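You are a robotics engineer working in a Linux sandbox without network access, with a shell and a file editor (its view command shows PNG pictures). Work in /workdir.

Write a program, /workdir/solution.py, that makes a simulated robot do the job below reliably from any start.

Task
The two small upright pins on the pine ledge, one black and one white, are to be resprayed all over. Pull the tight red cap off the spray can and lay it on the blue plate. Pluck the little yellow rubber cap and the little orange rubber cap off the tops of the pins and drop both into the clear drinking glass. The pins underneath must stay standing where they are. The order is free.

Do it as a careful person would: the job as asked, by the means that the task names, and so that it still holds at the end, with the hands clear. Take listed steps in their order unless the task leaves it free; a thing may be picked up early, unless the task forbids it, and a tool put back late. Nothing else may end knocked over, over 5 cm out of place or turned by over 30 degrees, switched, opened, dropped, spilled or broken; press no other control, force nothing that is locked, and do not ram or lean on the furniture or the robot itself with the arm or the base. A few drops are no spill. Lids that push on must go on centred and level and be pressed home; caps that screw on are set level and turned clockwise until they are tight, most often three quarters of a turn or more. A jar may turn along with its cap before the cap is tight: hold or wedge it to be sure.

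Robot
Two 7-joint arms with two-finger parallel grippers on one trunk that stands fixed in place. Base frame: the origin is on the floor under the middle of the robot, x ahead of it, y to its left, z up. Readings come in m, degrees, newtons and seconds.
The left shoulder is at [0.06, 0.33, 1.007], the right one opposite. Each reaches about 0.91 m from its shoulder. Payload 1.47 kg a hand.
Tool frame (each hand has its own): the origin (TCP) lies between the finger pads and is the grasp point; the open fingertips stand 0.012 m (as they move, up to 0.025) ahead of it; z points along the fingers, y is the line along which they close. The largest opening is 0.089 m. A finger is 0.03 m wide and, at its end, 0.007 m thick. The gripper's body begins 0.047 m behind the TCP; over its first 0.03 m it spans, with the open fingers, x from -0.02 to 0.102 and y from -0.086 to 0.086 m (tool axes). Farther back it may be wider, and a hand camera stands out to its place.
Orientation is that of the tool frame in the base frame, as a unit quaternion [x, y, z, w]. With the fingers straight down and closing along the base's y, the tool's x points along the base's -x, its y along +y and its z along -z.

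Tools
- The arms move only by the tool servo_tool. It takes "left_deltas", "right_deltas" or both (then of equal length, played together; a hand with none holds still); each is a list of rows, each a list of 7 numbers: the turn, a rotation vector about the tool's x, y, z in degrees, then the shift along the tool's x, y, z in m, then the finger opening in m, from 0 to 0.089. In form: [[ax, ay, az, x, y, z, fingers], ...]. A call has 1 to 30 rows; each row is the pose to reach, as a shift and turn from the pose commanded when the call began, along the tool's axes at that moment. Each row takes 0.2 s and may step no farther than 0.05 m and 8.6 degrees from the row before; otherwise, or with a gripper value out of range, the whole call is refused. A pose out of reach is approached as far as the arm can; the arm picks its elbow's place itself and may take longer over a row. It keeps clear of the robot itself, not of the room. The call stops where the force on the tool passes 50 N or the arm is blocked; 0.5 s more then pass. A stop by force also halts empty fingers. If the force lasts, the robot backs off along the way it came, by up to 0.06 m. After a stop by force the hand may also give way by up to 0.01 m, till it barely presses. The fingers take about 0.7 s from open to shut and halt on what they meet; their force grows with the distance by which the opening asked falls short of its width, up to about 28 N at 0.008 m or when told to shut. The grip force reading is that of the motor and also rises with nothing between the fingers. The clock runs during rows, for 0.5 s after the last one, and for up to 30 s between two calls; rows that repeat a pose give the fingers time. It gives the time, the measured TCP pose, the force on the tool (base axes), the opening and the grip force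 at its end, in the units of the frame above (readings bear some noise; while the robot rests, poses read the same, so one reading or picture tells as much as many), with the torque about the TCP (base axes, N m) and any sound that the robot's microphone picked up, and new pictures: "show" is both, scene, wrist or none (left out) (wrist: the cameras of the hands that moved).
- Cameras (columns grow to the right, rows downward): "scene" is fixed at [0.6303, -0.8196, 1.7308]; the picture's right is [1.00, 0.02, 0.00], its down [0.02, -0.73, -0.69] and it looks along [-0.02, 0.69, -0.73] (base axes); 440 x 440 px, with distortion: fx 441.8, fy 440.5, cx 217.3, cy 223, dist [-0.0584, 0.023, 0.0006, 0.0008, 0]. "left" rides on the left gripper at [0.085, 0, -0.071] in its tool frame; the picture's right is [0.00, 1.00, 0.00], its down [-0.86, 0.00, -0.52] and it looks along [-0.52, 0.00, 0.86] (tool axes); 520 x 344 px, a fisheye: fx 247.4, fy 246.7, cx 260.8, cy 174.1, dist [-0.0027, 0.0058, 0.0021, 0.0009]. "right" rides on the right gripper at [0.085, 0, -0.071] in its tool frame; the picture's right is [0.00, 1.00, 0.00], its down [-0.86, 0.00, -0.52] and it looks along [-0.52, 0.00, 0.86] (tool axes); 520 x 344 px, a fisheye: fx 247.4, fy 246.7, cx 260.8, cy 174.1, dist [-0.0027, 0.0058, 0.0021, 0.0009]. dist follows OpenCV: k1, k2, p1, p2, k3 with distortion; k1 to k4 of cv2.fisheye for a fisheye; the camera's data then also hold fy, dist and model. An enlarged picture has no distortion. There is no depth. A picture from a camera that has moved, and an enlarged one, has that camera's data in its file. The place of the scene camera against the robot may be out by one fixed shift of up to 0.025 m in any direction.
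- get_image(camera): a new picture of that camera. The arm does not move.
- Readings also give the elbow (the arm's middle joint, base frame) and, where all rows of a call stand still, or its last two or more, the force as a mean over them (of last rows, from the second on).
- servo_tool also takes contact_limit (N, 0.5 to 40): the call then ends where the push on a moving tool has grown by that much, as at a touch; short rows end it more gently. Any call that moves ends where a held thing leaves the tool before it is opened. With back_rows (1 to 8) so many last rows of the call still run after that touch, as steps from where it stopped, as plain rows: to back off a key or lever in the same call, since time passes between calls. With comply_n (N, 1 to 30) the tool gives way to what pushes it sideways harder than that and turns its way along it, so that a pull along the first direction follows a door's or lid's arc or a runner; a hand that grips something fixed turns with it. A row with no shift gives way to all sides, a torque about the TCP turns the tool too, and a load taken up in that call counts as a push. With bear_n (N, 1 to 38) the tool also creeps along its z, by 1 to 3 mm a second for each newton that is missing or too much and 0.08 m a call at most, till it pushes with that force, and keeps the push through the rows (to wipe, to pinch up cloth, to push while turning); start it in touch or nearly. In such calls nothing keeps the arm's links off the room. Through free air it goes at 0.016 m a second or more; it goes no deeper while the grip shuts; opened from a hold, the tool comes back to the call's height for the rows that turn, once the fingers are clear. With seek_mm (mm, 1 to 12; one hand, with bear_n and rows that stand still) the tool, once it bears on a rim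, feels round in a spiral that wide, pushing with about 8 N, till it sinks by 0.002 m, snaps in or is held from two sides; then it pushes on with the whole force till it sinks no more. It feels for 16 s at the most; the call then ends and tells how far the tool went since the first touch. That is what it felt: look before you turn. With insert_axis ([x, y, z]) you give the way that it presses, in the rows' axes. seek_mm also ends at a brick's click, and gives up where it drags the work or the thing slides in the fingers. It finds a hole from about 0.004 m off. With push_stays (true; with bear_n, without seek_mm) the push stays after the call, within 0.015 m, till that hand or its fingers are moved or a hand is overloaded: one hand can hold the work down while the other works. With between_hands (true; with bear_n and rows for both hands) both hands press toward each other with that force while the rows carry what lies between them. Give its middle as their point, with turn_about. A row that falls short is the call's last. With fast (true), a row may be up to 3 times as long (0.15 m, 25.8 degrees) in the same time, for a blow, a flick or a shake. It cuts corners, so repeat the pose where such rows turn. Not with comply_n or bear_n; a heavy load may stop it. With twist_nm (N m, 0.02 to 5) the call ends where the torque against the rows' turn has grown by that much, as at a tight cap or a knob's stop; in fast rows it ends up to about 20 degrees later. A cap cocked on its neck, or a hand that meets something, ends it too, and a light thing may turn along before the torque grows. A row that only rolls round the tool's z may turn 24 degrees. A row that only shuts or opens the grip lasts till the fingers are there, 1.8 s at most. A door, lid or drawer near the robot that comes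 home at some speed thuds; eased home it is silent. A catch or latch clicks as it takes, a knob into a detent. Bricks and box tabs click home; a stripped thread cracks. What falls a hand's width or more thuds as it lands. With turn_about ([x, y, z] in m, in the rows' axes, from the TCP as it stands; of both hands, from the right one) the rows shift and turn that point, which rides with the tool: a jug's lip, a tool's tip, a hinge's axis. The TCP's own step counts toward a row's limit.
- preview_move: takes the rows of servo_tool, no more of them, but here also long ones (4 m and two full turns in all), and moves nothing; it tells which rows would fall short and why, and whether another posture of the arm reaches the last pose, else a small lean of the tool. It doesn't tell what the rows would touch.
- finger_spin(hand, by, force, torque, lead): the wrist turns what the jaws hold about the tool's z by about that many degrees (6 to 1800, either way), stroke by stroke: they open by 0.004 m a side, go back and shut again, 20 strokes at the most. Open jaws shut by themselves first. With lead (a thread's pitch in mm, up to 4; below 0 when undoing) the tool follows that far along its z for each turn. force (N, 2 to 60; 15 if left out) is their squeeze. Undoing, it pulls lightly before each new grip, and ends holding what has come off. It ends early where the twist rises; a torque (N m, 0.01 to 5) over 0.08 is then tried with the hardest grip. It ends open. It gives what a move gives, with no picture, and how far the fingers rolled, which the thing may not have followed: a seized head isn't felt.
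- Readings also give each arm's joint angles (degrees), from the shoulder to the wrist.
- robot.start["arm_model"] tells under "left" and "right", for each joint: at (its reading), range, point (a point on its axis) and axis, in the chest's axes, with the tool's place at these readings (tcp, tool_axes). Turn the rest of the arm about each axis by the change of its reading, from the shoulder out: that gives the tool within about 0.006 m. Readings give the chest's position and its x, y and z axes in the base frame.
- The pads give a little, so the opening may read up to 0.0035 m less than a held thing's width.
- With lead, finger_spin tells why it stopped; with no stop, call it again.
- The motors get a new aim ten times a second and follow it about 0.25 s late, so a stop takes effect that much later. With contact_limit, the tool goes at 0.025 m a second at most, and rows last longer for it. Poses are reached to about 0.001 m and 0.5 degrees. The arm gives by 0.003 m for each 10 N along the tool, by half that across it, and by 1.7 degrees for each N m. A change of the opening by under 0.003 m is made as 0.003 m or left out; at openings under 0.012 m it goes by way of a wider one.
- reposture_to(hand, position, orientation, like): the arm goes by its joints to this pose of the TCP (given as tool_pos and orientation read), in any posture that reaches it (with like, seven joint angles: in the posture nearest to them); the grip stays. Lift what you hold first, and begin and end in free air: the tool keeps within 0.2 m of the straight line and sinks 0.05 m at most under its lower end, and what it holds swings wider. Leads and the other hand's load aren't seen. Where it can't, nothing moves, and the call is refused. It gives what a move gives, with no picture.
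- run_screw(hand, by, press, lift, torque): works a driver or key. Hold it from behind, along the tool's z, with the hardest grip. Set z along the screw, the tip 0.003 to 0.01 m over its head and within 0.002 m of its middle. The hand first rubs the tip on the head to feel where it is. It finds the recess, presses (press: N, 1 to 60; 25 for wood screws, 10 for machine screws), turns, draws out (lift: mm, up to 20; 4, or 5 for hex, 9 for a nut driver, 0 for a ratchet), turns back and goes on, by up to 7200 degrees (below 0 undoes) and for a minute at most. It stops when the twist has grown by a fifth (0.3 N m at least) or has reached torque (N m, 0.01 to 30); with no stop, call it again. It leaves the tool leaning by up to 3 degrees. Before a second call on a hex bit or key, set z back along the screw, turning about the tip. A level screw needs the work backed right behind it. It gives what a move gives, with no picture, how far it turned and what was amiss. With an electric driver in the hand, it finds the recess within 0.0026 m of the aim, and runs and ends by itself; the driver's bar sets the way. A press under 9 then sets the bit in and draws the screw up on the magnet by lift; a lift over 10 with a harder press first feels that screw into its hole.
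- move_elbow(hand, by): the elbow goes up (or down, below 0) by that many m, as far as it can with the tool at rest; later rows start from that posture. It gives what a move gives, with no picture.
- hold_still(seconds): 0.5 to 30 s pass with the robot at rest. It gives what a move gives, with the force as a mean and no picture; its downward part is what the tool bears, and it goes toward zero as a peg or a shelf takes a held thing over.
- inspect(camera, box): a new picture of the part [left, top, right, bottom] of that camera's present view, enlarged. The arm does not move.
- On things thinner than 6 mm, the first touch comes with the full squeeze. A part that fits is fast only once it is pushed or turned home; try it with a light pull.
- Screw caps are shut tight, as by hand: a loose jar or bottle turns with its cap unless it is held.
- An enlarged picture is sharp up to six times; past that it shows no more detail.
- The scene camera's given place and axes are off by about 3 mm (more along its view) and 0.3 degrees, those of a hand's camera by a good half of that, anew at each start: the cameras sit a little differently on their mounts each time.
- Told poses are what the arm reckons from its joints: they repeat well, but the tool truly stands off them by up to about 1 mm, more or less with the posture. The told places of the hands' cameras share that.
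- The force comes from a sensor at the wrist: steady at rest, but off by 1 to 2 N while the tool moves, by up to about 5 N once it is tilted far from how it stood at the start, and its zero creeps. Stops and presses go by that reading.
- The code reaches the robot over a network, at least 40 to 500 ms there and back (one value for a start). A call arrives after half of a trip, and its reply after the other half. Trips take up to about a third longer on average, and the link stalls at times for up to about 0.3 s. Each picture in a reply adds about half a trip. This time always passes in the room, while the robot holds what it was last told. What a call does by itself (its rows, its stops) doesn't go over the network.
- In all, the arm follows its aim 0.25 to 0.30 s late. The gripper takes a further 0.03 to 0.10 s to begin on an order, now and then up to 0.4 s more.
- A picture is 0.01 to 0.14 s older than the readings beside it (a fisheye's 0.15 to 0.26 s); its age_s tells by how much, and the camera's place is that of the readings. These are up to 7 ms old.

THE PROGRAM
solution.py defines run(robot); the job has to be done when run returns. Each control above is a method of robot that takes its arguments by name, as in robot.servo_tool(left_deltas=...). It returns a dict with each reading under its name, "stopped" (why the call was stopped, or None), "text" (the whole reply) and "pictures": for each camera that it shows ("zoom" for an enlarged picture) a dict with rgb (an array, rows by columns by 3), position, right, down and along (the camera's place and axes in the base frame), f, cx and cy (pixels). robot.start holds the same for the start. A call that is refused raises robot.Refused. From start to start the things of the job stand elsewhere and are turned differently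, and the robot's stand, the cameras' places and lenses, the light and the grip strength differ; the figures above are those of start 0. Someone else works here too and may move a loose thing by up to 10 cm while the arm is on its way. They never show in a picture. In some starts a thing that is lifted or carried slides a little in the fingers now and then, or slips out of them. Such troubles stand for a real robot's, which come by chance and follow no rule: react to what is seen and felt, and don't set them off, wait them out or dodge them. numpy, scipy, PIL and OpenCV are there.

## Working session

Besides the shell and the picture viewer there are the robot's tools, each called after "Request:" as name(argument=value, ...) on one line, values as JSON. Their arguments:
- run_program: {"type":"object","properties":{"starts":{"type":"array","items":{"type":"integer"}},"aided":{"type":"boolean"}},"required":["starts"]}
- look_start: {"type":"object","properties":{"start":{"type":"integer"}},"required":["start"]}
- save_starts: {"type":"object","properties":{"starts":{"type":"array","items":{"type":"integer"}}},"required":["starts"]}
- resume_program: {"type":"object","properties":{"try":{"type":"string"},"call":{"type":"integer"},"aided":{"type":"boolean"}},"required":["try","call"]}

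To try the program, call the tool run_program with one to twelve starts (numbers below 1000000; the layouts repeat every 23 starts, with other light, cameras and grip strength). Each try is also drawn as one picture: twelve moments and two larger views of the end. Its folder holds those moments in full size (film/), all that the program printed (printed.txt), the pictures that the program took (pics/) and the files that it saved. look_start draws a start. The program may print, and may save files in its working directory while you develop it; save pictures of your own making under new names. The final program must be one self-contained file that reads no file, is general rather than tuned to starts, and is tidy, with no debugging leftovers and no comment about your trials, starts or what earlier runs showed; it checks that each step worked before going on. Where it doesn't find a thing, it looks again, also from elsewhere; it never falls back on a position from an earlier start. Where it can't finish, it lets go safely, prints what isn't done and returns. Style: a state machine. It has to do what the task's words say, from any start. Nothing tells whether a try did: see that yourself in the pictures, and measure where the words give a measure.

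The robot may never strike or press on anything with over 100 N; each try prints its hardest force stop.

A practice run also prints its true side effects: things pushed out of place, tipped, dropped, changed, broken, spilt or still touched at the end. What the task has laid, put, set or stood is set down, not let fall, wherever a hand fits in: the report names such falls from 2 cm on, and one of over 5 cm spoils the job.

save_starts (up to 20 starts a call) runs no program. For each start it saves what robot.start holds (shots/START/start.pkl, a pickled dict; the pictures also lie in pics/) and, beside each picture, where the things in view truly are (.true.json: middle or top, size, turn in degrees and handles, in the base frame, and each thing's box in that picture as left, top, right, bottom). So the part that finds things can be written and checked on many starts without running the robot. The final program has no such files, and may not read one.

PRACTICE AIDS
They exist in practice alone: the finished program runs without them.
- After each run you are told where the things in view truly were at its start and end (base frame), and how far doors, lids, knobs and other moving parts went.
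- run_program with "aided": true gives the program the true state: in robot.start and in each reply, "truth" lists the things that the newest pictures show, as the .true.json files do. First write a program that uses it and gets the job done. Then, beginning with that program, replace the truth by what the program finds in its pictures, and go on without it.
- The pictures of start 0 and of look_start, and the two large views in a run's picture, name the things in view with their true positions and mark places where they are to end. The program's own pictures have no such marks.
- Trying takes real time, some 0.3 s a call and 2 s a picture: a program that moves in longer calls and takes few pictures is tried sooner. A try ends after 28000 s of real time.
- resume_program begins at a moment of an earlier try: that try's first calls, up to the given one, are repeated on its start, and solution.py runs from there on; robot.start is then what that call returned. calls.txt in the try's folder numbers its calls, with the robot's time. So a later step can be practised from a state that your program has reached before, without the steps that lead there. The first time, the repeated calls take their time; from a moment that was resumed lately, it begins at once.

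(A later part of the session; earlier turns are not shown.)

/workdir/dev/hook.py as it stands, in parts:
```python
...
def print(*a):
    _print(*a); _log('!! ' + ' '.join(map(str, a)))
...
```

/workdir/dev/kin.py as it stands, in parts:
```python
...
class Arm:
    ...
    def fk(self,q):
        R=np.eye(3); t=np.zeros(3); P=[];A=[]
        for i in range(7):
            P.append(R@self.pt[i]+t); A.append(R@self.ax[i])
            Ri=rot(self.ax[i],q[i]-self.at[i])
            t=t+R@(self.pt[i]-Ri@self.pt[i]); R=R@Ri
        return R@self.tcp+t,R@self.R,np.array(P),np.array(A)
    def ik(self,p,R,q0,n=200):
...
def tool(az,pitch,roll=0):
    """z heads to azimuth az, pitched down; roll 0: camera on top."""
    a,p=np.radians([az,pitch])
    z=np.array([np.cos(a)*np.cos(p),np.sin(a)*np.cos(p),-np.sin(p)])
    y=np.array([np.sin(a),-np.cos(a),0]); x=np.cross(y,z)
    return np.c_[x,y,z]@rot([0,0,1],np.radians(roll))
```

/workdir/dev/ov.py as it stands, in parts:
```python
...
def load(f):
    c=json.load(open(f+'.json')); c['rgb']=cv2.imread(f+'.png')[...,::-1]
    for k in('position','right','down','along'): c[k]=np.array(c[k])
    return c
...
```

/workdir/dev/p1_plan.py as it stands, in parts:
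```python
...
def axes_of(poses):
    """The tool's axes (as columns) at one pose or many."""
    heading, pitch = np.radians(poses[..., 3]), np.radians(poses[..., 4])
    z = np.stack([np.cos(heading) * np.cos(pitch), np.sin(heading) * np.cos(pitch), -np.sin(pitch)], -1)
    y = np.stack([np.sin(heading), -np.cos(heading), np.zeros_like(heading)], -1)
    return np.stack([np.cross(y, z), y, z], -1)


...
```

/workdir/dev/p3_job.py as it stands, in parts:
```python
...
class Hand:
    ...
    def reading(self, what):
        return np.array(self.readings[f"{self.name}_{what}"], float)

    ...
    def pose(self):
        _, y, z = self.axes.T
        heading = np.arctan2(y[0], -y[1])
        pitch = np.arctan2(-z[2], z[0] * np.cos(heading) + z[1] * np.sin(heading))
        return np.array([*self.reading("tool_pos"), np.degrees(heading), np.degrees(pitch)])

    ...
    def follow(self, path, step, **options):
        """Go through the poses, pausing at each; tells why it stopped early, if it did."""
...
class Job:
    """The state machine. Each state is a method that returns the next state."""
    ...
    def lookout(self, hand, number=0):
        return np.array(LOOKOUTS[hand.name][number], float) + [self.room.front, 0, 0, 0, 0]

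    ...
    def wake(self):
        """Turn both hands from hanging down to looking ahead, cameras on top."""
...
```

```bash
cd /workdir; cat > dev/lg.sh <<'EOF'
#!/bin/bash
# lg.sh run [grep pattern context]
sed 's/ gf=[^ ]*//; s/ op=\[[^]]*\]//; s/ oF=\[[^]]*\]//; s/ stop=None//' /workdir/runs/$1/log.txt | cut -c1-${W:-260}
EOF
chmod +x dev/lg.sh; dev/lg.sh 009_start101 | grep -B4 -A1 '!!' | head -40; echo; dev/lg.sh 009_start103 | grep -B5 -A3 '!!' | head -30; grep -h MOVED runs/009*/log.txt | grep -v lid
```

```text
  #42 t=85.9 right n=8 p=[0.5639 0.0237 0.9584] F=[-0.2, 0.0, -0.2] gap=0.0218 q=[-101.1, -26.6, 116.9, 115.8, -82.4, -27.7, 90.5]
== drop_cap task=yellow cap t=86 #42
  #43 t=90.8 right n=25 p=[0.7468 0.0633 1.0136] F=[0.0, 0.0, -0.5] gap=0.0218 q=[-156.0, -70.5, 137.0, 25.8, -78.6, -50.4, 108.9]
     TEXT right hand out of reach, approached as far as the arm can: row 17 (row 17: the arm is stretched; short by 0.007 m and 1.0 degrees)
!! yellow cap: the right hand did not arrive (it fell short)
== recover task=yellow cap t=91 #43
--
== drop_cap task=yellow cap t=102 #47
  #48 t=110.8 right n=29 p=[ 0.6278 -0.1241  1.0288] F=[-0.4, 0.1, -0.3] gap=0.0218 q=[-143.2, -15.7, 142.4, 125.1, -60.9, -43.7, 45.9]
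  #49 t=114.9 right n=22 p=[0.7521 0.0655 1.0281] F=[-0.7, -0.1, -0.2] gap=0.0218 q=[-159.1, -71.0, 147.5, 23.9, -81.8, -47.8, 104.2]
     TEXT right hand out of reach, approached as far as the arm can: row 16 (row 16: the arm is stretched; short by 0.012 m and 1.0 degrees)
!! yellow cap: the right hand did not arrive (it fell short)
== recover task=yellow cap t=115 #49
--
== drop_cap task=yellow cap t=128 #53
  #54 t=136.1 right n=29 p=[ 0.64   -0.1491  1.01  ] F=[-0.3, -0.1, -0.3] gap=0.0218 q=[-144.7, -21.0, 139.6, 123.2, -60.8, -49.2, 46.4]
  #55 t=140.7 right n=25 p=[0.7528 0.0709 1.0162] F=[-0.3, 0.1, -0.3] gap=0.0218 q=[-158.7, -68.5, 155.4, 31.6, -83.5, -45.7, 96.1]
     TEXT right hand out of reach, approached as far as the arm can: row 19 (row 19: the arm is stretched; short by 0.015 m and 1.0 degrees)
!! yellow cap: the right hand did not arrive (it fell short)
== recover task=yellow cap t=141 #55
--
   MOVED lid [ 0.743 -0.109  0.942] -> [ 0.743 -0.109  0.917]
  #100 t=251.9 right n=10 p=[ 0.3664 -0.2211  1.23  ] F=[0.1, 0.4, -0.1] gap=0.0888 q=[-22.8, -74.9, 21.6, 143.8, 39.8, 55.1, -20.7]
== choose task=survey t=252 #100
== finish task=lid t=252 #100
!! Done.
ledge 0.5060000000000001 0.8420000000000004 -0.38399999999999956 tubs (np.float64(0.5300000000000001), np.float64(0.6660000000000003), np.float64(0.21600000000000036))

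  #99 t=182.0 left n=2 p=[0.7031 0.0336 1.0123] F=[-1.1, 0.2, 0.0] gap=0.066 q=[175.5, -31.1, -134.8, 108.0, 46.0, -27.3, -57.8]
  #100 t=183.4 left n=4 p=[0.7031 0.0337 1.0225] F=[-1.6, -0.8, 1.4] gap=0.066 q=[172.5, -32.1, -129.6, 106.1, 51.8, -28.1, -65.5]
  #101 t=184.4 left n=2 p=[0.7026 0.0335 1.0224] F=[-1.7, -0.9, 4.6] gap=0.066 q=[171.6, -32.8, -128.1, 105.9, 52.2, -28.9, -66.9]
  #102 t=187.3 left n=23 p=[0.8092 0.053  1.0225] F=[-2.5, -0.7, 7.8] gap=0.066 q=[175.4, -69.6, -94.0, 53.8, 74.0, -42.5, -141.2]
     TEXT left hand out of reach, approached as far as the arm can: row 9 (row 9: joint 1 at its end (1 is at the shoulder); short by 0.013 m and 0.0 degrees)
!! can: the left hand did not arrive (it fell short)
== recover task=can t=187 #102
  #103 t=188.3 left n=22 p=[0.8089 0.0528 1.0224] F=[-1.6, 0.3, 0.8] gap=0.066 q=[175.0, -69.5, -94.1, 54.7, 73.3, -42.5, -140.1] stop=stopped in row 3 (left hand): the force on the tool changed by as much as was asked; the commanded pose now lies on the row's
  #104 t=190.6 left n=2 p=[0.809  0.0528 1.0224] F=[-1.1, 0.3, -0.1] gap=0.0885 q=[175.2, -69.5, -94.1, 54.3, 73.5, -42.6, -140.5]
--
  #126 t=224.5 left n=4 p=[0.8067 0.0567 1.0159] F=[-1.0, 0.2, -4.0] gap=0.0657 q=[175.2, -69.2, -96.1, 58.6, 66.7, -45.3, -129.5]
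     TEXT left hand out of reach, approached as far as the arm can: row 3 (row 3: joint 1 at its end (1 is at the shoulder); short by 0.003 m and 0.0 degrees)
  #127 t=225.7 left n=3 p=[0.8048 0.055  1.0199] F=[-1.0, 0.5, -4.1] gap=0.0657 q=[175.4, -70.2, -93.5, 58.0, 65.3, -46.8, -130.8]
  #128 t=226.8 left n=14 p=[0.8093 0.061  1.0217] F=[-0.9, 0.2, -3.8] gap=0.0657 q=[175.5, -70.2, -93.5, 56.1, 67.0, -46.1, -133.1]
     TEXT left hand out of reach, approached as far as the arm can: row 1 (row 1: joint 1 at its end (1 is at the shoulder); short by 0.007 m and 0.0 degrees)
!! can: the left hand did not arrive (it fell short)
== recover task=can t=227 #128
  #129 t=228.5 left n=22 p=[0.8089 0.0613 1.0119] F=[-1.3, 0.4, -2.7] gap=0.0657 q=[174.3, -70.9, -93.8, 59.3, 64.2, -45.9, -130.0] stop=stopped in row 6 (left hand): the force on the tool changed by as much as was asked; the commanded pose now lies on the row
  #130 t=229.7 left n=2 p=[0.8089 0.0613 1.0119] F=[-0.9, 0.5, 0.1] gap=0.0888 q=[174.3, -70.9, -93.8, 59.2, 64.3, -45.9, -130.0]
--
  #151 t=263.0 left n=4 p=[0.8106 0.0616 1.0122] F=[-1.4, -0.8, 0.9] gap=0.0657 q=[175.2, -72.1, -91.8, 57.2, 63.3, -47.0, -131.7]
     TEXT left hand out of reach, approached as far as the arm can: row 1 (row 1: joint 1 at its end (1 is at the shoulder); short by 0.004 m and 0.0 degrees)
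  #152 t=264.6 left n=4 p=[0.8104 0.063  1.0183] F=[-0.6, 0.6, -4.0] gap=0.0657 q=[175.1, -69.3, -95.8, 57.5, 67.1, -45.1, -130.2]
  #153 t=265.8 left n=14 p=[0.813  0.0679 1.0183] F=[-0.8, 0.8, -3.8] gap=0.0657 q=[174.9, -69.4, -95.8, 56.8, 67.9, -44.7, -131.4]
     TEXT left hand out of reach, approached as far as the arm can: row 1 (row 1: joint 1 at its end (1 is at the shoulder); short by 0.008 m and 0.0 degrees)
!! can: the left hand did not arrive (it fell short)
== recover task=can t=266 #153
  #154 t=267.4 left n=22 p=[0.8139 0.0679 1.012 ] F=[-0.9, 0.4, -2.5] gap=0.0657 q=[174.6, -69.8, -96.3, 57.8, 66.6, -44.5, -130.2] stop=stopped in row 5 (left hand): the force on the tool changed by as much as was asked; the commanded pose now lies on the row
  #155 t=268.8 left n=2 p=[0.8139 0.0679 1.0119] F=[-0.8, 0.5, -0.2] gap=0.0888 q=[174.6, -69.8, -96.3, 57.8, 66.7, -44.5, -130.2]
--
   MOVED spray can [ 0.743 -0.125  0.974] -> [ 0.707 -0.07   0.974]
   MOVED spray can [ 0.707 -0.07   0.974] -> [ 0.743 -0.125  0.974]
   MOVED spray can [0.91  0.174 0.974] -> [0.711 0.03  0.974]
   MOVED spray can [0.712 0.03  0.974] -> [0.816 0.049 0.974]
   MOVED spray can [0.816 0.049 0.974] -> [0.82  0.057 0.974]
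   MOVED spray can [0.82  0.057 0.974] -> [0.824 0.065 0.974]
   MOVED spray can [0.887 0.047 0.974] -> [0.755 0.01  0.974]
   MOVED spray can [0.755 0.01  0.974] -> [0.756 0.013 0.974]
   MOVED spray can [0.756 0.012 0.974] -> [0.888 0.048 0.974]
   MOVED spray can [0.755 0.111 0.974] -> [0.707 0.09  0.974]
   MOVED spray can [0.706 0.09  0.974] -> [0.755 0.111 0.974]
```

```bash
cd /workdir; cat dev/kin.py; python3 -c "
import pickle,numpy as np
np.set_printoptions(precision=3,suppress=True,linewidth=150)
st=pickle.load(open('shots/0/start.pkl','rb'))
for h in('left','right'):
    m=st['arm_model'][h]; print(h,m['at'],m['range']); print(np.c_[m['point'],m['axis']])
for s in range(0,23):
    st=pickle.load(open(f'shots/{s}/start.pkl','rb')); print(s,st['left_joint angles'],st['right_joint angles'])
"; dev/lg.sh 009_start103 | grep 'met\|changed by' | head -1 | cut -c150-; W=900 dev/lg.sh 009_start103 | grep 'changed by' | head -1 | cut -c150-
```

```text
import numpy as np
from scipy.spatial.transform import Rotation as Rot

def rot(axis, ang):
    x,y,z=axis; c,s=np.cos(ang),np.sin(ang); C=1-c
    return np.array([[c+x*x*C,x*y*C-z*s,x*z*C+y*s],[y*x*C+z*s,c+y*y*C,y*z*C-x*s],[z*x*C-y*s,z*y*C+x*s,c+z*z*C]])

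class Arm:
    def __init__(self,start,hand):
        m=start['arm_model'][hand]
        C=np.array(start['chest axes']).T; c=np.array(start['chest position'])
        self.at=np.radians(m['at']); self.lo,self.hi=np.radians(m['range']).T
        self.pt=np.array(m['point'])@C.T+c
        ax=np.array(m['axis'])@C.T; self.ax=ax/np.linalg.norm(ax,axis=1)[:,None]
        self.tcp=C@np.array(m['tcp'])+c
        self.R=Rot.from_matrix(C@np.array(m['tool_axes']).T).as_matrix()
    def fk(self,q):
        R=np.eye(3); t=np.zeros(3); P=[];A=[]
        for i in range(7):
            P.append(R@self.pt[i]+t); A.append(R@self.ax[i])
            Ri=rot(self.ax[i],q[i]-self.at[i])
            t=t+R@(self.pt[i]-Ri@self.pt[i]); R=R@Ri
        return R@self.tcp+t,R@self.R,np.array(P),np.array(A)
    def ik(self,p,R,q0,n=200):
        q=np.array(q0,float)
        for _ in range(n):
            t,Rt,P,A=self.fk(q)
            e=np.r_[p-t,0.25*Rot.from_matrix(R@Rt.T).as_rotvec()]
            if np.linalg.norm(e)<1e-4: break
            J=np.vstack([np.cross(A,t-P).T,0.25*A.T])
            dq=J.T@np.linalg.solve(J@J.T+1e-4*np.eye(6),e)
            dq*=min(1,0.2/np.abs(dq).max())
            q=np.clip(q+dq,self.lo,self.hi)
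        return q,np.linalg.norm(e)

def tool(az,pitch,roll=0):
    """z heads to azimuth az, pitched down; roll 0: camera on top."""
    a,p=np.radians([az,pitch])
    z=np.array([np.cos(a)*np.cos(p),np.sin(a)*np.cos(p),-np.sin(p)])
    y=np.array([np.sin(a),-np.cos(a),0]); x=np.cross(y,z)
    return np.c_[x,y,z]@rot([0,0,1],np.radians(roll))
left [50.43, -11.13, -5.14, 73.57, -1.34, 117.47, -135.21] [[-175.0, 175.0], [-116.0, 118.0], [-175.0, 175.0], [-3.0, 181.0], [-175.0, 175.0], [-95.0, 178.0], [-175.0, 175.0]]
[[ 0.06   0.33   0.     0.     0.    -1.   ]
 [ 0.06   0.33   0.     0.771  0.637  0.   ]
 [ 0.024  0.374  0.287  0.123 -0.149 -0.981]
 [ 0.06   0.337  0.298  0.712  0.702 -0.017]
 [ 0.251  0.149  0.524 -0.629  0.626 -0.462]
 [ 0.251  0.149  0.524  0.704  0.71   0.003]
 [ 0.305  0.096  0.428 -0.003 -0.002  1.   ]]
right [70.51, -24.74, -27.41, 86.74, -12.32, 115.13, -139.98] [[-175.0, 175.0], [-116.0, 118.0], [-175.0, 175.0], [-3.0, 181.0], [-175.0, 175.0], [-95.0, 178.0], [-175.0, 175.0]]
[[ 0.06  -0.33   0.     0.     0.     1.   ]
 [ 0.06  -0.33   0.    -0.943  0.334  0.   ]
 [ 0.019 -0.446  0.266 -0.14  -0.395  0.908]
 [ 0.056 -0.414  0.286 -0.697  0.69   0.193]
 [ 0.28  -0.247  0.499  0.694  0.583  0.423]
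 [ 0.28  -0.247  0.499 -0.643  0.766 -0.001]
 [ 0.338 -0.199  0.402 -0.001 -0.002 -1.   ]]
0 [50.4, -11.1, -5.1, 73.6, -1.3, 117.5, -135.2] [70.5, -24.7, -27.4, 86.7, -12.3, 115.1, -140.0]
1 [39.6, -12.6, 3.6, 78.8, 0.8, 113.8, -136.6] [68.2, -31.0, -25.8, 103.1, -13.5, 105.0, -137.9]
2 [-56.1, -21.4, 10.6, 84.6, 4.4, 116.4, 135.7] [69.4, -32.8, -26.0, 101.3, -14.5, 108.2, -137.6]
3 [-43.9, -19.3, 0.1, 81.1, 0.0, 118.3, 136.2] [38.1, -10.8, 4.6, 73.9, 1.0, 116.9, -136.9]
4 [43.3, -20.0, -10.6, 90.1, -3.8, 109.6, -148.1] [40.3, -13.8, 1.9, 78.1, 0.5, 115.7, -137.5]
5 [40.8, -9.4, -5.2, 81.6, -0.9, 107.8, -144.6] [65.2, -37.9, -23.3, 106.0, -14.9, 109.0, -138.6]
6 [40.9, -9.5, -5.6, 80.5, -1.0, 109.0, -145.0] [93.8, -35.2, -46.7, 84.1, -28.6, 118.4, -141.7]
7 [-54.9, -19.5, 9.7, 80.4, 3.7, 118.8, 136.2] [69.5, -28.5, -26.5, 96.1, -13.0, 109.4, -138.5]
8 [73.0, -25.8, -28.5, 86.8, -13.3, 115.7, -139.0] [58.7, -16.3, -19.7, 92.6, -5.6, 102.7, -141.4]
9 [53.8, -23.8, -17.7, 91.1, -7.6, 111.5, -145.5] [30.7, -11.6, 10.4, 76.0, 2.4, 115.4, -138.1]
10 [37.3, -12.2, -0.9, 95.4, -0.2, 96.6, -143.6] [68.9, -35.7, -25.5, 104.9, -15.3, 107.5, -137.0]
11 [61.4, -23.0, -22.1, 96.2, -8.7, 105.2, -141.4] [61.0, -16.7, -22.0, 87.1, -6.5, 108.4, -142.2]
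12 [54.1, -17.2, -16.3, 95.0, -4.9, 101.5, -142.6] [49.5, -19.9, -6.3, 81.7, -2.4, 118.1, -137.6]
13 [38.0, -8.7, 5.9, 72.5, 1.0, 116.1, -135.7] [75.8, -24.7, -30.0, 80.8, -14.1, 120.1, -139.0]
14 [58.8, -16.6, -21.0, 83.1, -6.4, 112.4, -143.8] [65.5, -21.6, -24.7, 93.9, -9.3, 105.6, -140.2]
15 [-38.0, -11.5, 2.3, 94.8, 0.5, 96.7, 144.3] [70.1, -30.9, -26.3, 96.9, -14.1, 110.7, -138.0]
16 [51.6, -16.8, -13.9, 99.2, -4.0, 97.2, -142.2] [70.4, -26.5, -26.9, 88.8, -12.9, 114.6, -139.5]
17 [46.6, -18.2, -12.1, 90.5, -3.8, 107.2, -146.1] [40.6, -13.2, 3.2, 82.3, 0.8, 110.8, -135.9]
18 [-25.6, 13.7, -15.4, 65.8, 3.6, 100.9, 140.1] [47.4, -18.8, -4.1, 84.8, -1.5, 113.9, -137.1]
19 [38.7, -15.8, 2.6, 81.0, 0.7, 114.9, -138.5] [80.2, -24.3, -32.7, 81.5, -14.7, 118.6, -137.3]
20 [46.9, -18.6, -3.8, 84.6, -1.4, 114.0, -137.2] [69.6, -32.3, -26.0, 99.9, -14.4, 109.2, -137.7]
21 [-51.1, -11.9, 14.4, 94.8, 2.9, 96.8, 143.2] [67.8, -39.8, -24.5, 108.0, -16.3, 108.5, -136.8]
22 [61.7, -18.0, -23.0, 84.1, -7.5, 112.5, -143.1] [62.9, -16.2, -23.2, 87.4, -6.6, 107.4, -141.5]
ow 6 (left hand): the force on the tool changed by as much as was asked; the commanded pose now lies on the row
ow 6 (left hand): the force on the tool changed by as much as was asked; the commanded pose now lies on the row's line, as far along as the tool got
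```

```bash
cd /workdir; cat > /tmp/a.py <<'EOF'
exec(open('dev/kin.py').read())
import pickle
np.set_printoptions(precision=1,suppress=True,linewidth=150)
st=pickle.load(open('shots/0/start.pkl','rb'))
for h,P in(('right',(-0.22,8)),('left',(0.24,-22))):
    A=Arm(st,h)
    for x in(0.37,0.51,0.57):
        for seed in([-130,45,140,134,-50,45,30],[-90,70,110,134,-70,70,40],[-60,80,90,134,-70,80,40]):
            q,e=A.ik(np.array([x,P[0],1.23]),tool(P[1],34),np.radians(seed)); print(h,x,np.degrees(q),round(e,4),np.round(A.fk(q)[2][3]*100))
EOF
python3 /tmp/a.py
```

```text
right 0.37 [-132.1   64.8  172.   143.1  -42.2   56.3   42.5] 0.0001 [-10. -52. 118.]
right 0.37 [-103.    69.9  164.7  140.4  -61.9   76.5   56.6] 0.0 [  2. -58. 116.]
right 0.37 [-90.2  73.1 163.3 139.4 -68.6  87.1  60.8] 0.0 [  7. -60. 114.]
right 0.51 [-126.9   41.9  153.6  130.4  -50.6   40.1   41.5] 0.0 [ -2. -47. 126.]
right 0.51 [-91.6  59.2 141.5 127.5 -76.9  66.7  54.4] 0.0 [  9. -56. 119.]
right 0.51 [-81.6  66.3 141.4 127.1 -83.8  77.   55.9] 0.0 [ 13. -57. 116.]
right 0.57 [-121.3   31.8  144.1  122.4  -49.6   34.5   38.8] 0.0 [  2. -45. 128.]
right 0.57 [-84.2  55.3 131.7 119.3 -80.9  63.2  52.4] 0.0 [ 12. -55. 120.]
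right 0.57 [-75.6  63.4 132.8 119.1 -88.1  73.2  53.3] 0.0001 [ 16. -56. 117.]
left 0.37 [-126.4   72.7  162.3  144.4  -39.    54.5   24.9] 0.0 [ -8.  55. 114.]
left 0.37 [-102.1   80.4  159.4  141.8  -58.3   72.    39.1] 0.0 [  2.  61. 110.]
left 0.37 [-91.1  84.2 160.1 140.8 -64.9  81.5  43.5] 0.0 [  7.  62. 109.]
left 0.51 [-117.8   50.5  142.7  131.1  -45.3   38.6   21.1] 0.0 [ -0.  52. 123.]
left 0.51 [-90.3  69.9 138.5 127.9 -72.8  63.1  36. ] 0.0 [  9.  59. 114.]
left 0.51 [-81.8  76.8 140.2 127.4 -79.5  72.6  38.1] 0.0 [ 13.  60. 111.]
left 0.57 [-110.4   41.5  132.7  122.9  -43.5   33.6   17.4] 0.0 [  4.  50. 125.]
left 0.57 [-83.   66.3 130.4 119.3 -76.4  60.2  33.6] 0.0 [ 13.  58. 116.]
left 0.57 [-75.9  73.8 133.  118.9 -83.4  69.3  35.1] 0.0 [ 16.  58. 112.]
```

```bash
cd /workdir; cat > dev/e5.py <<'EOF'
np.set_printoptions(precision=3, suppress=True, linewidth=170)
def run(robot):
    job=Job(robot); H=job.hands
    LIKE=[-100,60,145,130,-65,60,45]
    def q(h): return np.round(h.reading('joint angles')), np.round(h.reading('elbow'),2)
    def repost(h,pose):
        try:
            r=robot.reposture_to(hand=h.name,position=pose[:3].tolist(),orientation=Rotation.from_matrix(axes_of(pose)).as_quat().tolist(),like=LIKE)
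            h.readings.update(r); print('repost',h.name,r['clock'],r['stopped'],*q(h),h.pose, r['text'][:150].replace('\n','|'))
        except robot.Refused as e: print('refused',h.name,e)
    def preview(h,path):
        P=np.array(path); ax=h.axes
        rows=np.c_[Rotation.from_matrix(ax.T@axes_of(P)).as_rotvec(degrees=True),(P[:,:3]-h.pose[:3])@ax,np.full(len(P),0.089)].tolist()
        r=robot.preview_move(**{h.name+'_deltas':rows}); print('preview',{k:v for k,v in r.items() if k!='pictures'})
    job.room.front=0.60
    direct=robot.start['right_tool_pos'][1]>-0.15
    if not direct: job.wake()
    for h in H.values(): repost(h,job.lookout(h))
    for h in H.values():
        if h.reading('joint angles')[1]<0: repost(h,job.lookout(h))
    if not direct:
        h=H['right']
        preview(h,[[0.6,-0.2,1.0,10,40],[0.8,-0.2,1.0,10,40]])
        preview(h,[[0.6,-0.2,1.0,10,40],[0.99,-0.2,1.0,10,40],[0.6,-0.2,1.0,10,40]])
    for h,path in ((H['right'],[[0.55,-0.2,1.0,10,40],[0.58,-0.2,0.95,10,40],[0.6,0.1,1.15,30,35],[0.85,-0.2,1.15,10,35],None,[0.55,-0.2,1.0,10,40],None]),(H['left'],[[0.55,0.0,1.0,-5,12],[0.58,0.0,0.94,-5,12],[0.55,0.1,1.15,-30,20],[0.85,0.1,1.15,-15,20],None,[0.55,0.0,1.0,-5,12],None])):
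        for p in path:
            p=job.lookout(h) if p is None else np.array(p,float)
            h.follow([h.pose,p],0.025); print(h.name,p,*q(h))
EOF
cat dev/p0_head.py dev/p1_plan.py dev/p2_see.py dev/p3_job.py dev/e5.py > solution.py
```

```text
(no output)
```

Request:
run_program(starts=[2,3], aided=true)

```text
start 2: the program ran to its end; ended at 79 s after 23 calls; force stops 0; side effects: none; picture: runs/010_start2/film.png
truly, at the start (base frame, m): spray can middle [0.74, 0.049, 0.974], turned 114.0 degrees; side plate middle [0.897, -0.418, 0.895], turned -110.0 degrees; masking cap middle [0.72, -0.077, 0.925], turned -180.0 degrees; tumbler middle [0.873, -0.13, 0.931], turned -164.0 degrees; masking cap middle [0.72, -0.157, 0.925], turned -180.0 degrees; plunger pin middle [0.72, -0.077, 0.9], turned -180.0 degrees; plunger pin middle [0.72, -0.157, 0.9], turned -180.0 degrees
truly, at the end (base frame, m): spray can middle [0.74, 0.049, 0.974], turned 114.0 degrees; side plate middle [0.897, -0.418, 0.895], turned -110.0 degrees; masking cap middle [0.72, -0.077, 0.925], turned -180.0 degrees; tumbler middle [0.873, -0.13, 0.931], turned -164.0 degrees; masking cap middle [0.72, -0.157, 0.925], turned -180.0 degrees; plunger pin middle [0.72, -0.077, 0.9], turned -180.0 degrees; plunger pin middle [0.72, -0.157, 0.9], turned -180.0 degrees; lid middle [0.74, 0.049, 1.058], turned 114.0 degrees; fixings tub middle [0.745, 0.178, 0.935], turned -90.0 degrees; fixings tub middle [0.748, 0.303, 0.935], turned -90.0 degrees
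truly, parts that move: spline reel turns from 0 (shut) to 360 (open) degrees: 0 at the start, 0 to 0 on the way, 0 at the end
0.885, 0.905]}, {'name': 'masking cap', 'centre': [0.72, -0.077, 0.925], 'size': [0.024, 0.023, 0.02], 'yaw': -180.0, 'tilt': 0, 'foot_top_z': [0.915, 0.935]}, {'name': 'tumbler', 'centre': [0.873, -0.13, 0.931], 'size': [0.08, 0.078, 0.092], 'yaw': -164.0, 'tilt': 0, 'foot_top_z': [0.885, 0.977]}, {'name': 'masking cap', 'centre': [0.72, -0.157, 0.925], 'size': [0.024, 0.023, 0.02], 'yaw': -180.0, 'tilt': 0, 'foot_top_z': [0.915, 0.935]}, {'name': 'plunger pin', 'centre': [0.72, -0.077, 0.9], 'size': [0.022, 0.022, 0.03], 'yaw': -180.0, 'tilt': 0, 'foot_top_z': [0.885, 0.915]}, {'name': 'plunger pin', 'centre': [0.72, -0.157, 0.9], 'size': [0.022, 0.022, 0.03], 'yaw': -180.0, 'tilt': 0, 'foot_top_z': [0.885, 0.915]}, {'name': 'lid', 'centre': [0.74, 0.049, 1.058], 'size': [0.066, 0.066, 0.051], 'yaw': 114.0, 'tilt': 0, 'foot_top_z': [1.032, 1.084]}, {'name': 'fixings tub', 'centre': [0.745, 0.178, 0.935], 'size': [0.116, 0.124, 0.1], 'yaw': -90.0, 'tilt': 0, 'foot_top_z': [0.885, 0.985]}, {'name': 'fixings tub', 'centre': [0.748, 0.303, 0.935], 'size': [0.116, 0.124, 0.1], 'yaw': -90.0, 'tilt': 0, 'foot_top_z': [0.885, 0.985]}]}
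right [ 0.55 -0.2   1.   10.   40.  ] [ -92.   45.  111.  142. -100.   37.   75.] [ 0.1  -0.53  1.23]
right [ 0.58 -0.2   0.95 10.   40.  ] [ -80.   43.   96.  137. -111.   34.   84.] [ 0.15 -0.51  1.23]
right [ 0.6   0.1   1.15 30.   35.  ] [-26.  39.  88.  96. -83.  45.  57.] [ 0.25 -0.36  1.23]
right [ 0.85 -0.2   1.15 10.   35.  ] [-29.  56.  77.  63. -79.  45.  31.] [ 0.3  -0.41  1.16]
right [ 0.46 -0.22  1.23  8.   34.  ] [-104.   60.  151.  134.  -68.   63.   53.] [ 0.03 -0.56  1.19]
right [ 0.55 -0.2   1.   10.   40.  ] [-92.  45. 112. 142. -98.  37.  75.] [ 0.1  -0.52  1.23]
right [ 0.46 -0.22  1.23  8.   34.  ] [-104.   60.  151.  134.  -68.   64.   54.] [ 0.03 -0.56  1.19]
left [ 0.55  0.    1.   -5.   12.  ] [-61. -74.  85. 138. -25. -24.  97.] [-0.03  0.06  1.09]
left [ 0.58  0.    0.94 -5.   12.  ] [-69. -85.  92. 133. -20. -28. 103.] [0.   0.04 1.03]
left [  0.55   0.1    1.15 -30.    20.  ] [-80. -47.  62. 127. -68. -63.  92.] [0.07 0.13 1.23]
left [  0.85   0.1    1.15 -15.    20.  ] [22. 37. -6. 74. 10. -0. -6.] [0.26 0.26 1.21]
left [  0.46   0.24   1.23 -22.    34.  ] [  9. -48.   0. 140.  20.  34. -23.] [-0.12  0.36  1.24]
left [ 0.55  0.    1.   -5.   12.  ] [-66. -52. 110. 134.  47. -28.  19.] [0.   0.09 1.17]
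left [  0.46   0.24   1.23 -22.    34.  ] [  9. -47.   0. 139.  20.  34. -24.] [-0.12  0.36  1.24]

start 3: the program ran to its end; ended at 62 s after 18 calls; force stops 0; side effects: none; picture: runs/010_start3/film.png
truly, at the start (base frame, m): spray can middle [0.714, 0.126, 0.974], turned -152.0 degrees; side plate middle [0.838, -0.368, 0.895], turned -21.0 degrees; masking cap middle [0.72, -0.005, 0.925], turned 180.0 degrees; tumbler middle [0.863, -0.108, 0.931], turned 151.0 degrees; masking cap middle [0.72, -0.085, 0.925], turned 180.0 degrees; plunger pin middle [0.72, -0.005, 0.9], turned 180.0 degrees; plunger pin middle [0.72, -0.085, 0.9], turned 180.0 degrees
truly, at the end (base frame, m): spray can middle [0.714, 0.126, 0.974], turned -152.0 degrees; side plate middle [0.838, -0.368, 0.895], turned -21.0 degrees; masking cap middle [0.72, -0.005, 0.925], turned 180.0 degrees; tumbler middle [0.863, -0.108, 0.931], turned 151.0 degrees; masking cap middle [0.72, -0.085, 0.925], turned 180.0 degrees; plunger pin middle [0.72, -0.005, 0.9], turned 180.0 degrees; plunger pin middle [0.72, -0.085, 0.9], turned 180.0 degrees; lid middle [0.714, 0.126, 1.058], turned -152.0 degrees; fixings tub middle [0.745, 0.25, 0.935], turned -90.0 degrees; fixings tub middle [0.748, 0.375, 0.935], turned -90.0 degrees
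truly, parts that move: spline reel turns from 0 (shut) to 360 (open) degrees: 0 at the start, 0 to 0 on the way, 0 at the end
repost right 6.4 None [ -51.  -37.   32.  108. -132.  -55.  146.] [-0.01 -0.2   1.27] [ 0.46  -0.22   1.23   7.903 33.892] clock: 6.4|left_tool_pos: [0.272, 0.5332, 1.2846]|left_orientation: [0.0, 1.0, 0.0, 0.0]|left_contact_force: [-0.2, 0.0, 0.0]|left_wrist_torque: [0.0,
repost left 11.0 None [ -55.  -31.   28.  111. -120.  -64.  120.] [0.02 0.23 1.28] [  0.46    0.24    1.23  -22.347  33.793] clock: 11.0|left_tool_pos: [0.4599, 0.2396, 1.2304]|left_orientation: [0.865, -0.171, 0.462, 0.091]|left_contact_force: [-0.1, -1.5, 0.2]|left_wrist_t
repost right 12.0 None [ -51.  -37.   32.  108. -132.  -55.  146.] [-0.01 -0.2   1.27] [ 0.46  -0.22   1.23   8.004 33.896] clock: 12.0|left_tool_pos: [0.46, 0.2401, 1.2302]|left_orientation: [0.866, -0.169, 0.462, 0.09]|left_contact_force: [0.1, -1.4, 0.2]|left_wrist_torqu
repost left 13.0 None [ -55.  -31.   28.  111. -120.  -64.  120.] [0.02 0.23 1.28] [  0.46    0.24    1.23  -22.077  33.844] clock: 13.0|left_tool_pos: [0.4599, 0.2401, 1.2302]|left_orientation: [0.866, -0.169, 0.462, 0.09]|left_contact_force: [0.1, -1.5, 0.3]|left_wrist_tor
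right [ 0.55 -0.2   1.   10.   40.  ] [ -46.  -12.   49.  129. -124.  -14.  128.] [ 0.07 -0.28  1.3 ]
right [ 0.58 -0.2   0.95 10.   40.  ] [ -41.    2.   48.  127. -131.   -2.  127.] [ 0.12 -0.33  1.3 ]
right [ 0.6   0.1   1.15 30.   35.  ] [ -7.  15.  50.  99. -48.  22.  44.] [ 0.17 -0.3   1.28]
right [ 0.85 -0.2   1.15 10.   35.  ] [-18.  40.  43.  66. -44.  30.  22.] [ 0.28 -0.36  1.21]
right [ 0.46 -0.22  1.23  8.   34.  ] [-24. -55.  28. 137.  40.  40. -21.] [-0.12 -0.22  1.21]
right [ 0.55 -0.2   1.   10.   40.  ] [-14. -14.  39. 147.  54.  -7. -37.] [ 0.04 -0.29  1.3 ]
right [ 0.46 -0.22  1.23  8.   34.  ] [-25. -55.  28. 137.  41.  41. -22.] [-0.12 -0.22  1.21]
left [ 0.55  0.    1.   -5.   12.  ] [-61. -74.  85. 138. -26. -23.  98.] [-0.03  0.06  1.09]
left [ 0.58  0.    0.94 -5.   12.  ] [-69. -85.  91. 133. -21. -28. 104.] [0.   0.04 1.03]
left [  0.55   0.1    1.15 -30.    20.  ] [-81. -48.  62. 127. -67. -64.  92.] [0.07 0.12 1.22]
left [  0.85   0.1    1.15 -15.    20.  ] [21. 37. -6. 74.  9.  0. -5.] [0.26 0.26 1.21]
left [  0.46   0.24   1.23 -22.    34.  ] [  8. -48.   1. 140.  21.  34. -24.] [-0.12  0.35  1.24]
left [ 0.55  0.    1.   -5.   12.  ] [-66. -52. 110. 134.  47. -28.  20.] [0.01 0.09 1.17]
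left [  0.46   0.24   1.23 -22.    34.  ] [  6. -47.   2. 139.  22.  35. -25.] [-0.12  0.35  1.24]
```

```bash
cd /workdir; head -8 runs/010_start2/printed.txt | sed "s/, 'truth.*//" | cut -c1-900
```

```text
repost right 25.1 None [-104.   60.  151.  134.  -68.   64.   53.] [ 0.03 -0.56  1.2 ] [ 0.46  -0.22   1.23   8.209 34.04 ] clock: 25.1|left_tool_pos: [0.4595, 0.2397, 1.2302]|left_orientation: [0.867, -0.169, 0.46, 0.091]|left_contact_force: [-0.1, 0.3, 0.2]|left_wrist_tor
repost left 29.0 None [ -55.  -31.   28.  111. -119.  -64.  120.] [0.02 0.22 1.28] [  0.459   0.24    1.229 -21.878  33.824] clock: 29.0|left_tool_pos: [0.4594, 0.2401, 1.2294]|left_orientation: [0.866, -0.167, 0.462, 0.09]|left_contact_force: [-0.1, 0.2, 0.1]|left_wrist_tor
repost left 30.1 None [ -55.  -31.   28.  111. -120.  -64.  120.] [0.02 0.22 1.28] [  0.46    0.24    1.23  -21.914  33.754] clock: 30.1|left_tool_pos: [0.4596, 0.2398, 1.2298]|left_orientation: [0.866, -0.168, 0.463, 0.089]|left_contact_force: [0.0, 0.1, 0.2]|left_wrist_tor
preview {'stopped': None, 'text': 'every row is in reach', 'every row is in reach': ''
preview {'stopped': None, 'text': 'right hand would fall short: row 2, 3 (row 2: the arm is stretched; short by 0.062 m and 0.0 degrees; another posture of the arm reaches the last pose)', 'right hand would fall short': 'row 2, 3 (row 2: the arm is stretched; short by 0.062 m and 0.0 degrees; another posture of the arm reaches the last pose)'
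right [ 0.55 -0.2   1.   10.   40.  ] [ -92.   45.  111.  142. -100.   37.   75.] [ 0.1  -0.53  1.23]
right [ 0.58 -0.2   0.95 10.   40.  ] [ -80.   43.   96.  137. -111.   34.   84.] [ 0.15 -0.51  1.23]
right [ 0.6   0.1   1.15 30.   35.  ] [-26.  39.  88.  96. -83.  45.  57.] [ 0.25 -0.36  1.23]
```

```bash
cd /workdir; cat > /tmp/a.py <<'EOF'
exec(open('dev/kin.py').read())
import pickle,itertools
np.set_printoptions(precision=2,suppress=True,linewidth=150)
st=pickle.load(open('shots/0/start.pkl','rb'))
S=[]
for s in range(23):
    t=pickle.load(open(f'shots/{s}/start.pkl','rb')); S+=[np.radians(t['left_joint angles']),np.radians(t['right_joint angles'])]
A=Arm(st,'right')
def dev(q0,q1):
    P=np.array([A.fk(q0+(q1-q0)*u)[0] for u in np.linspace(0,1,13)]); a,b=P[0],P[-1]; d=b-a
    u=np.clip((P-a)@d/(d@d+1e-9),0,1)
    return np.linalg.norm(P-a-u[:,None]*d,axis=1).max(), min(a[2],b[2])-P[:,2].min(), P[:,0].max()
R=[]
S2=S[::3]+[S[36],S[4]]
for x,y,z,pitch in itertools.product((0.38,0.44),(-0.25,-0.33),(1.2,1.26),(50,70,90)):
    for seed in([-60,25,90,100,-30,90,20],[-70,45,110,110,-50,70,30],[-50,45,80,100,-50,90,20],[-90,30,130,100,-30,90,20]):
        q,e=A.ik(np.array([x,y,z]),tool(5,pitch),np.radians(seed),60)
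        if e>1e-3 or q[1]<0.3: continue
        D=np.array([dev(s,q) for s in S2]).max(0); R.append((D[0]+2*max(D[1]-0.02,0),x,y,z,pitch,np.degrees(q).round(),D))
for r in sorted(R,key=lambda r:r[0])[:10]: print(*r[1:])
EOF
python3 /tmp/a.py
```

```text
0.44 -0.25 1.26 90 [-82.  18. 117.  72. -18. 116.  23.] [0.1  0.07 0.52]
0.44 -0.25 1.26 90 [-75.  23. 116.  71. -23. 117.  27.] [0.12 0.07 0.53]
0.44 -0.33 1.26 90 [-91.  23. 120.  73. -22. 117.  15.] [0.12 0.08 0.51]
0.44 -0.25 1.26 90 [-71.  26. 117.  71. -27. 119.  30.] [0.13 0.08 0.53]
0.44 -0.33 1.26 90 [-90.  24. 120.  73. -24. 118.  16.] [0.12 0.08 0.51]
0.44 -0.33 1.26 90 [-85.  27. 120.  73. -27. 119.  19.] [0.13 0.08 0.52]
0.44 -0.33 1.26 90 [-80.  31. 121.  72. -31. 122.  23.] [0.14 0.09 0.52]
0.44 -0.25 1.2 90 [-92.  26. 127.  90. -21. 106.  27.] [0.13 0.11 0.53]
0.44 -0.25 1.2 90 [-89.  28. 126.  89. -23. 106.  29.] [0.14 0.12 0.53]
0.38 -0.25 1.26 90 [-96.  28. 138.  82. -20. 117.  31.] [0.15 0.11 0.52]
```

```bash
cd /workdir; cat > /tmp/b.py <<'EOF'
exec(open('/tmp/a.py').read().split('R=[]')[0])
for pre,pp in(([0.44,-0.27,1.26],90),([0.42,-0.27,1.22],90),([0.44,-0.27,1.20],90),([0.38,-0.27,1.22],90)):
  Q0=[A.ik(np.array(pre),tool(10,pp),np.radians(s))[0] for s in([30,-10,-18,75,-4,112,6],[10,-10,0,75,-0,112,0],[-10,-10,20,75,3,112,0])]
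  print(pre,np.degrees(Q0).round())
  for P,az,pitch in((pre,10,pp),([0.46,-0.22,1.23],8,34),([0.46,-0.24,1.23],22,34)):
    for seed in([-100,60,145,130,-65,60,45],[-100,25,120,80,-20,110,20]):
        q,e=A.ik(np.array(P),tool(az,pitch),np.radians(seed)); print('   ',P,pitch,np.degrees(q).round(),np.array([dev(s,q) for s in Q0]).max(0))
EOF
python3 /tmp/b.py
```

```text
[0.44, -0.27, 1.26] [[ 31.  -6. -19.  73.  -2. 113.   1.]
 [ 10.  -6.  -1.  73.  -0. 113.  -1.]
 [-12.  -6.  18.  73.   2. 113.  -3.]]
    [0.44, -0.27, 1.26] 90 [-81.  23. 118.  72. -22. 117.  19.] [0.1  0.08 0.47]
    [0.44, -0.27, 1.26] 90 [-91.  17. 120.  73. -16. 115.  13.] [0.08 0.07 0.47]
    [0.46, -0.22, 1.23] 34 [-105.   59.  151.  134.  -67.   63.   53.] [0.3  0.3  0.52]
    [0.46, -0.22, 1.23] 34 [-119.   53.  156.  135.  -58.   52.   48.] [0.29 0.28 0.53]
    [0.46, -0.24, 1.23] 34 [-101.   70.  146.  134.  -64.   60.   35.] [0.34 0.34 0.52]
    [0.46, -0.24, 1.23] 34 [-113.   63.  147.  136.  -53.   50.   29.] [0.32 0.32 0.53]
[0.42, -0.27, 1.22] [[ 31. -15. -17.  89.  -4. 105.   4.]
 [ 10. -14.  -0.  89.  -0. 105.  -0.]
 [-12. -15.  16.  89.   4. 105.  -5.]]
    [0.42, -0.27, 1.22] 90 [-89.  32. 130.  88. -26. 112.  26.] [0.14 0.13 0.45]
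    [0.42, -0.27, 1.22] 90 [-100.   27.  133.   88.  -20.  109.   20.] [0.13 0.12 0.46]
    [0.46, -0.22, 1.23] 34 [-105.   59.  151.  134.  -67.   63.   53.] [0.32 0.31 0.5 ]
    [0.46, -0.22, 1.23] 34 [-119.   53.  156.  135.  -58.   52.   48.] [0.3  0.29 0.51]
    [0.46, -0.24, 1.23] 34 [-101.   70.  146.  134.  -64.   60.   35.] [0.35 0.34 0.5 ]
    [0.46, -0.24, 1.23] 34 [-113.   63.  147.  136.  -53.   50.   29.] [0.34 0.33 0.51]
[0.44, -0.27, 1.2] [[ 31. -13. -18.  91.  -4. 101.   3.]
 [ 10. -13.  -1.  91.  -0. 101.  -1.]
 [-12. -13.  17.  91.   4. 101.  -5.]]
    [0.44, -0.27, 1.2] 90 [-87.  32. 126.  90. -27. 109.  25.] [0.14 0.13 0.47]
    [0.44, -0.27, 1.2] 90 [-98.  25. 129.  90. -20. 105.  18.] [0.12 0.11 0.47]
    [0.46, -0.22, 1.23] 34 [-105.   59.  151.  134.  -67.   63.   53.] [0.3  0.29 0.5 ]
    [0.46, -0.22, 1.23] 34 [-119.   53.  156.  135.  -58.   52.   48.] [0.29 0.28 0.51]
    [0.46, -0.24, 1.23] 34 [-101.   70.  146.  134.  -64.   60.   35.] [0.34 0.33 0.5 ]
    [0.46, -0.24, 1.23] 34 [-113.   63.  147.  136.  -53.   50.   29.] [0.32 0.32 0.51]
[0.38, -0.27, 1.22] [[ 32. -23. -14.  96.  -6. 106.   7.]
 [ 10. -22.   0.  96.   0. 106.   0.]
 [-11. -23.  15.  96.   6. 106.  -6.]]
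    [0.38, -0.27, 1.22] 90 [-94.  37. 139.  94. -26. 114.  30.] [0.17 0.15 0.42]
    [0.38, -0.27, 1.22] 90 [-104.   33.  142.   94.  -21.  111.   25.] [0.16 0.15 0.42]
    [0.46, -0.22, 1.23] 34 [-105.   59.  151.  134.  -67.   63.   53.] [0.32 0.31 0.5 ]
    [0.46, -0.22, 1.23] 34 [-119.   53.  156.  135.  -58.   52.   48.] [0.31 0.3  0.5 ]
    [0.46, -0.24, 1.23] 34 [-101.   70.  146.  134.  -64.   60.   35.] [0.35 0.34 0.49]
    [0.46, -0.24, 1.23] 34 [-113.   63.  147.  136.  -53.   50.   29.] [0.34 0.33 0.5 ]
```

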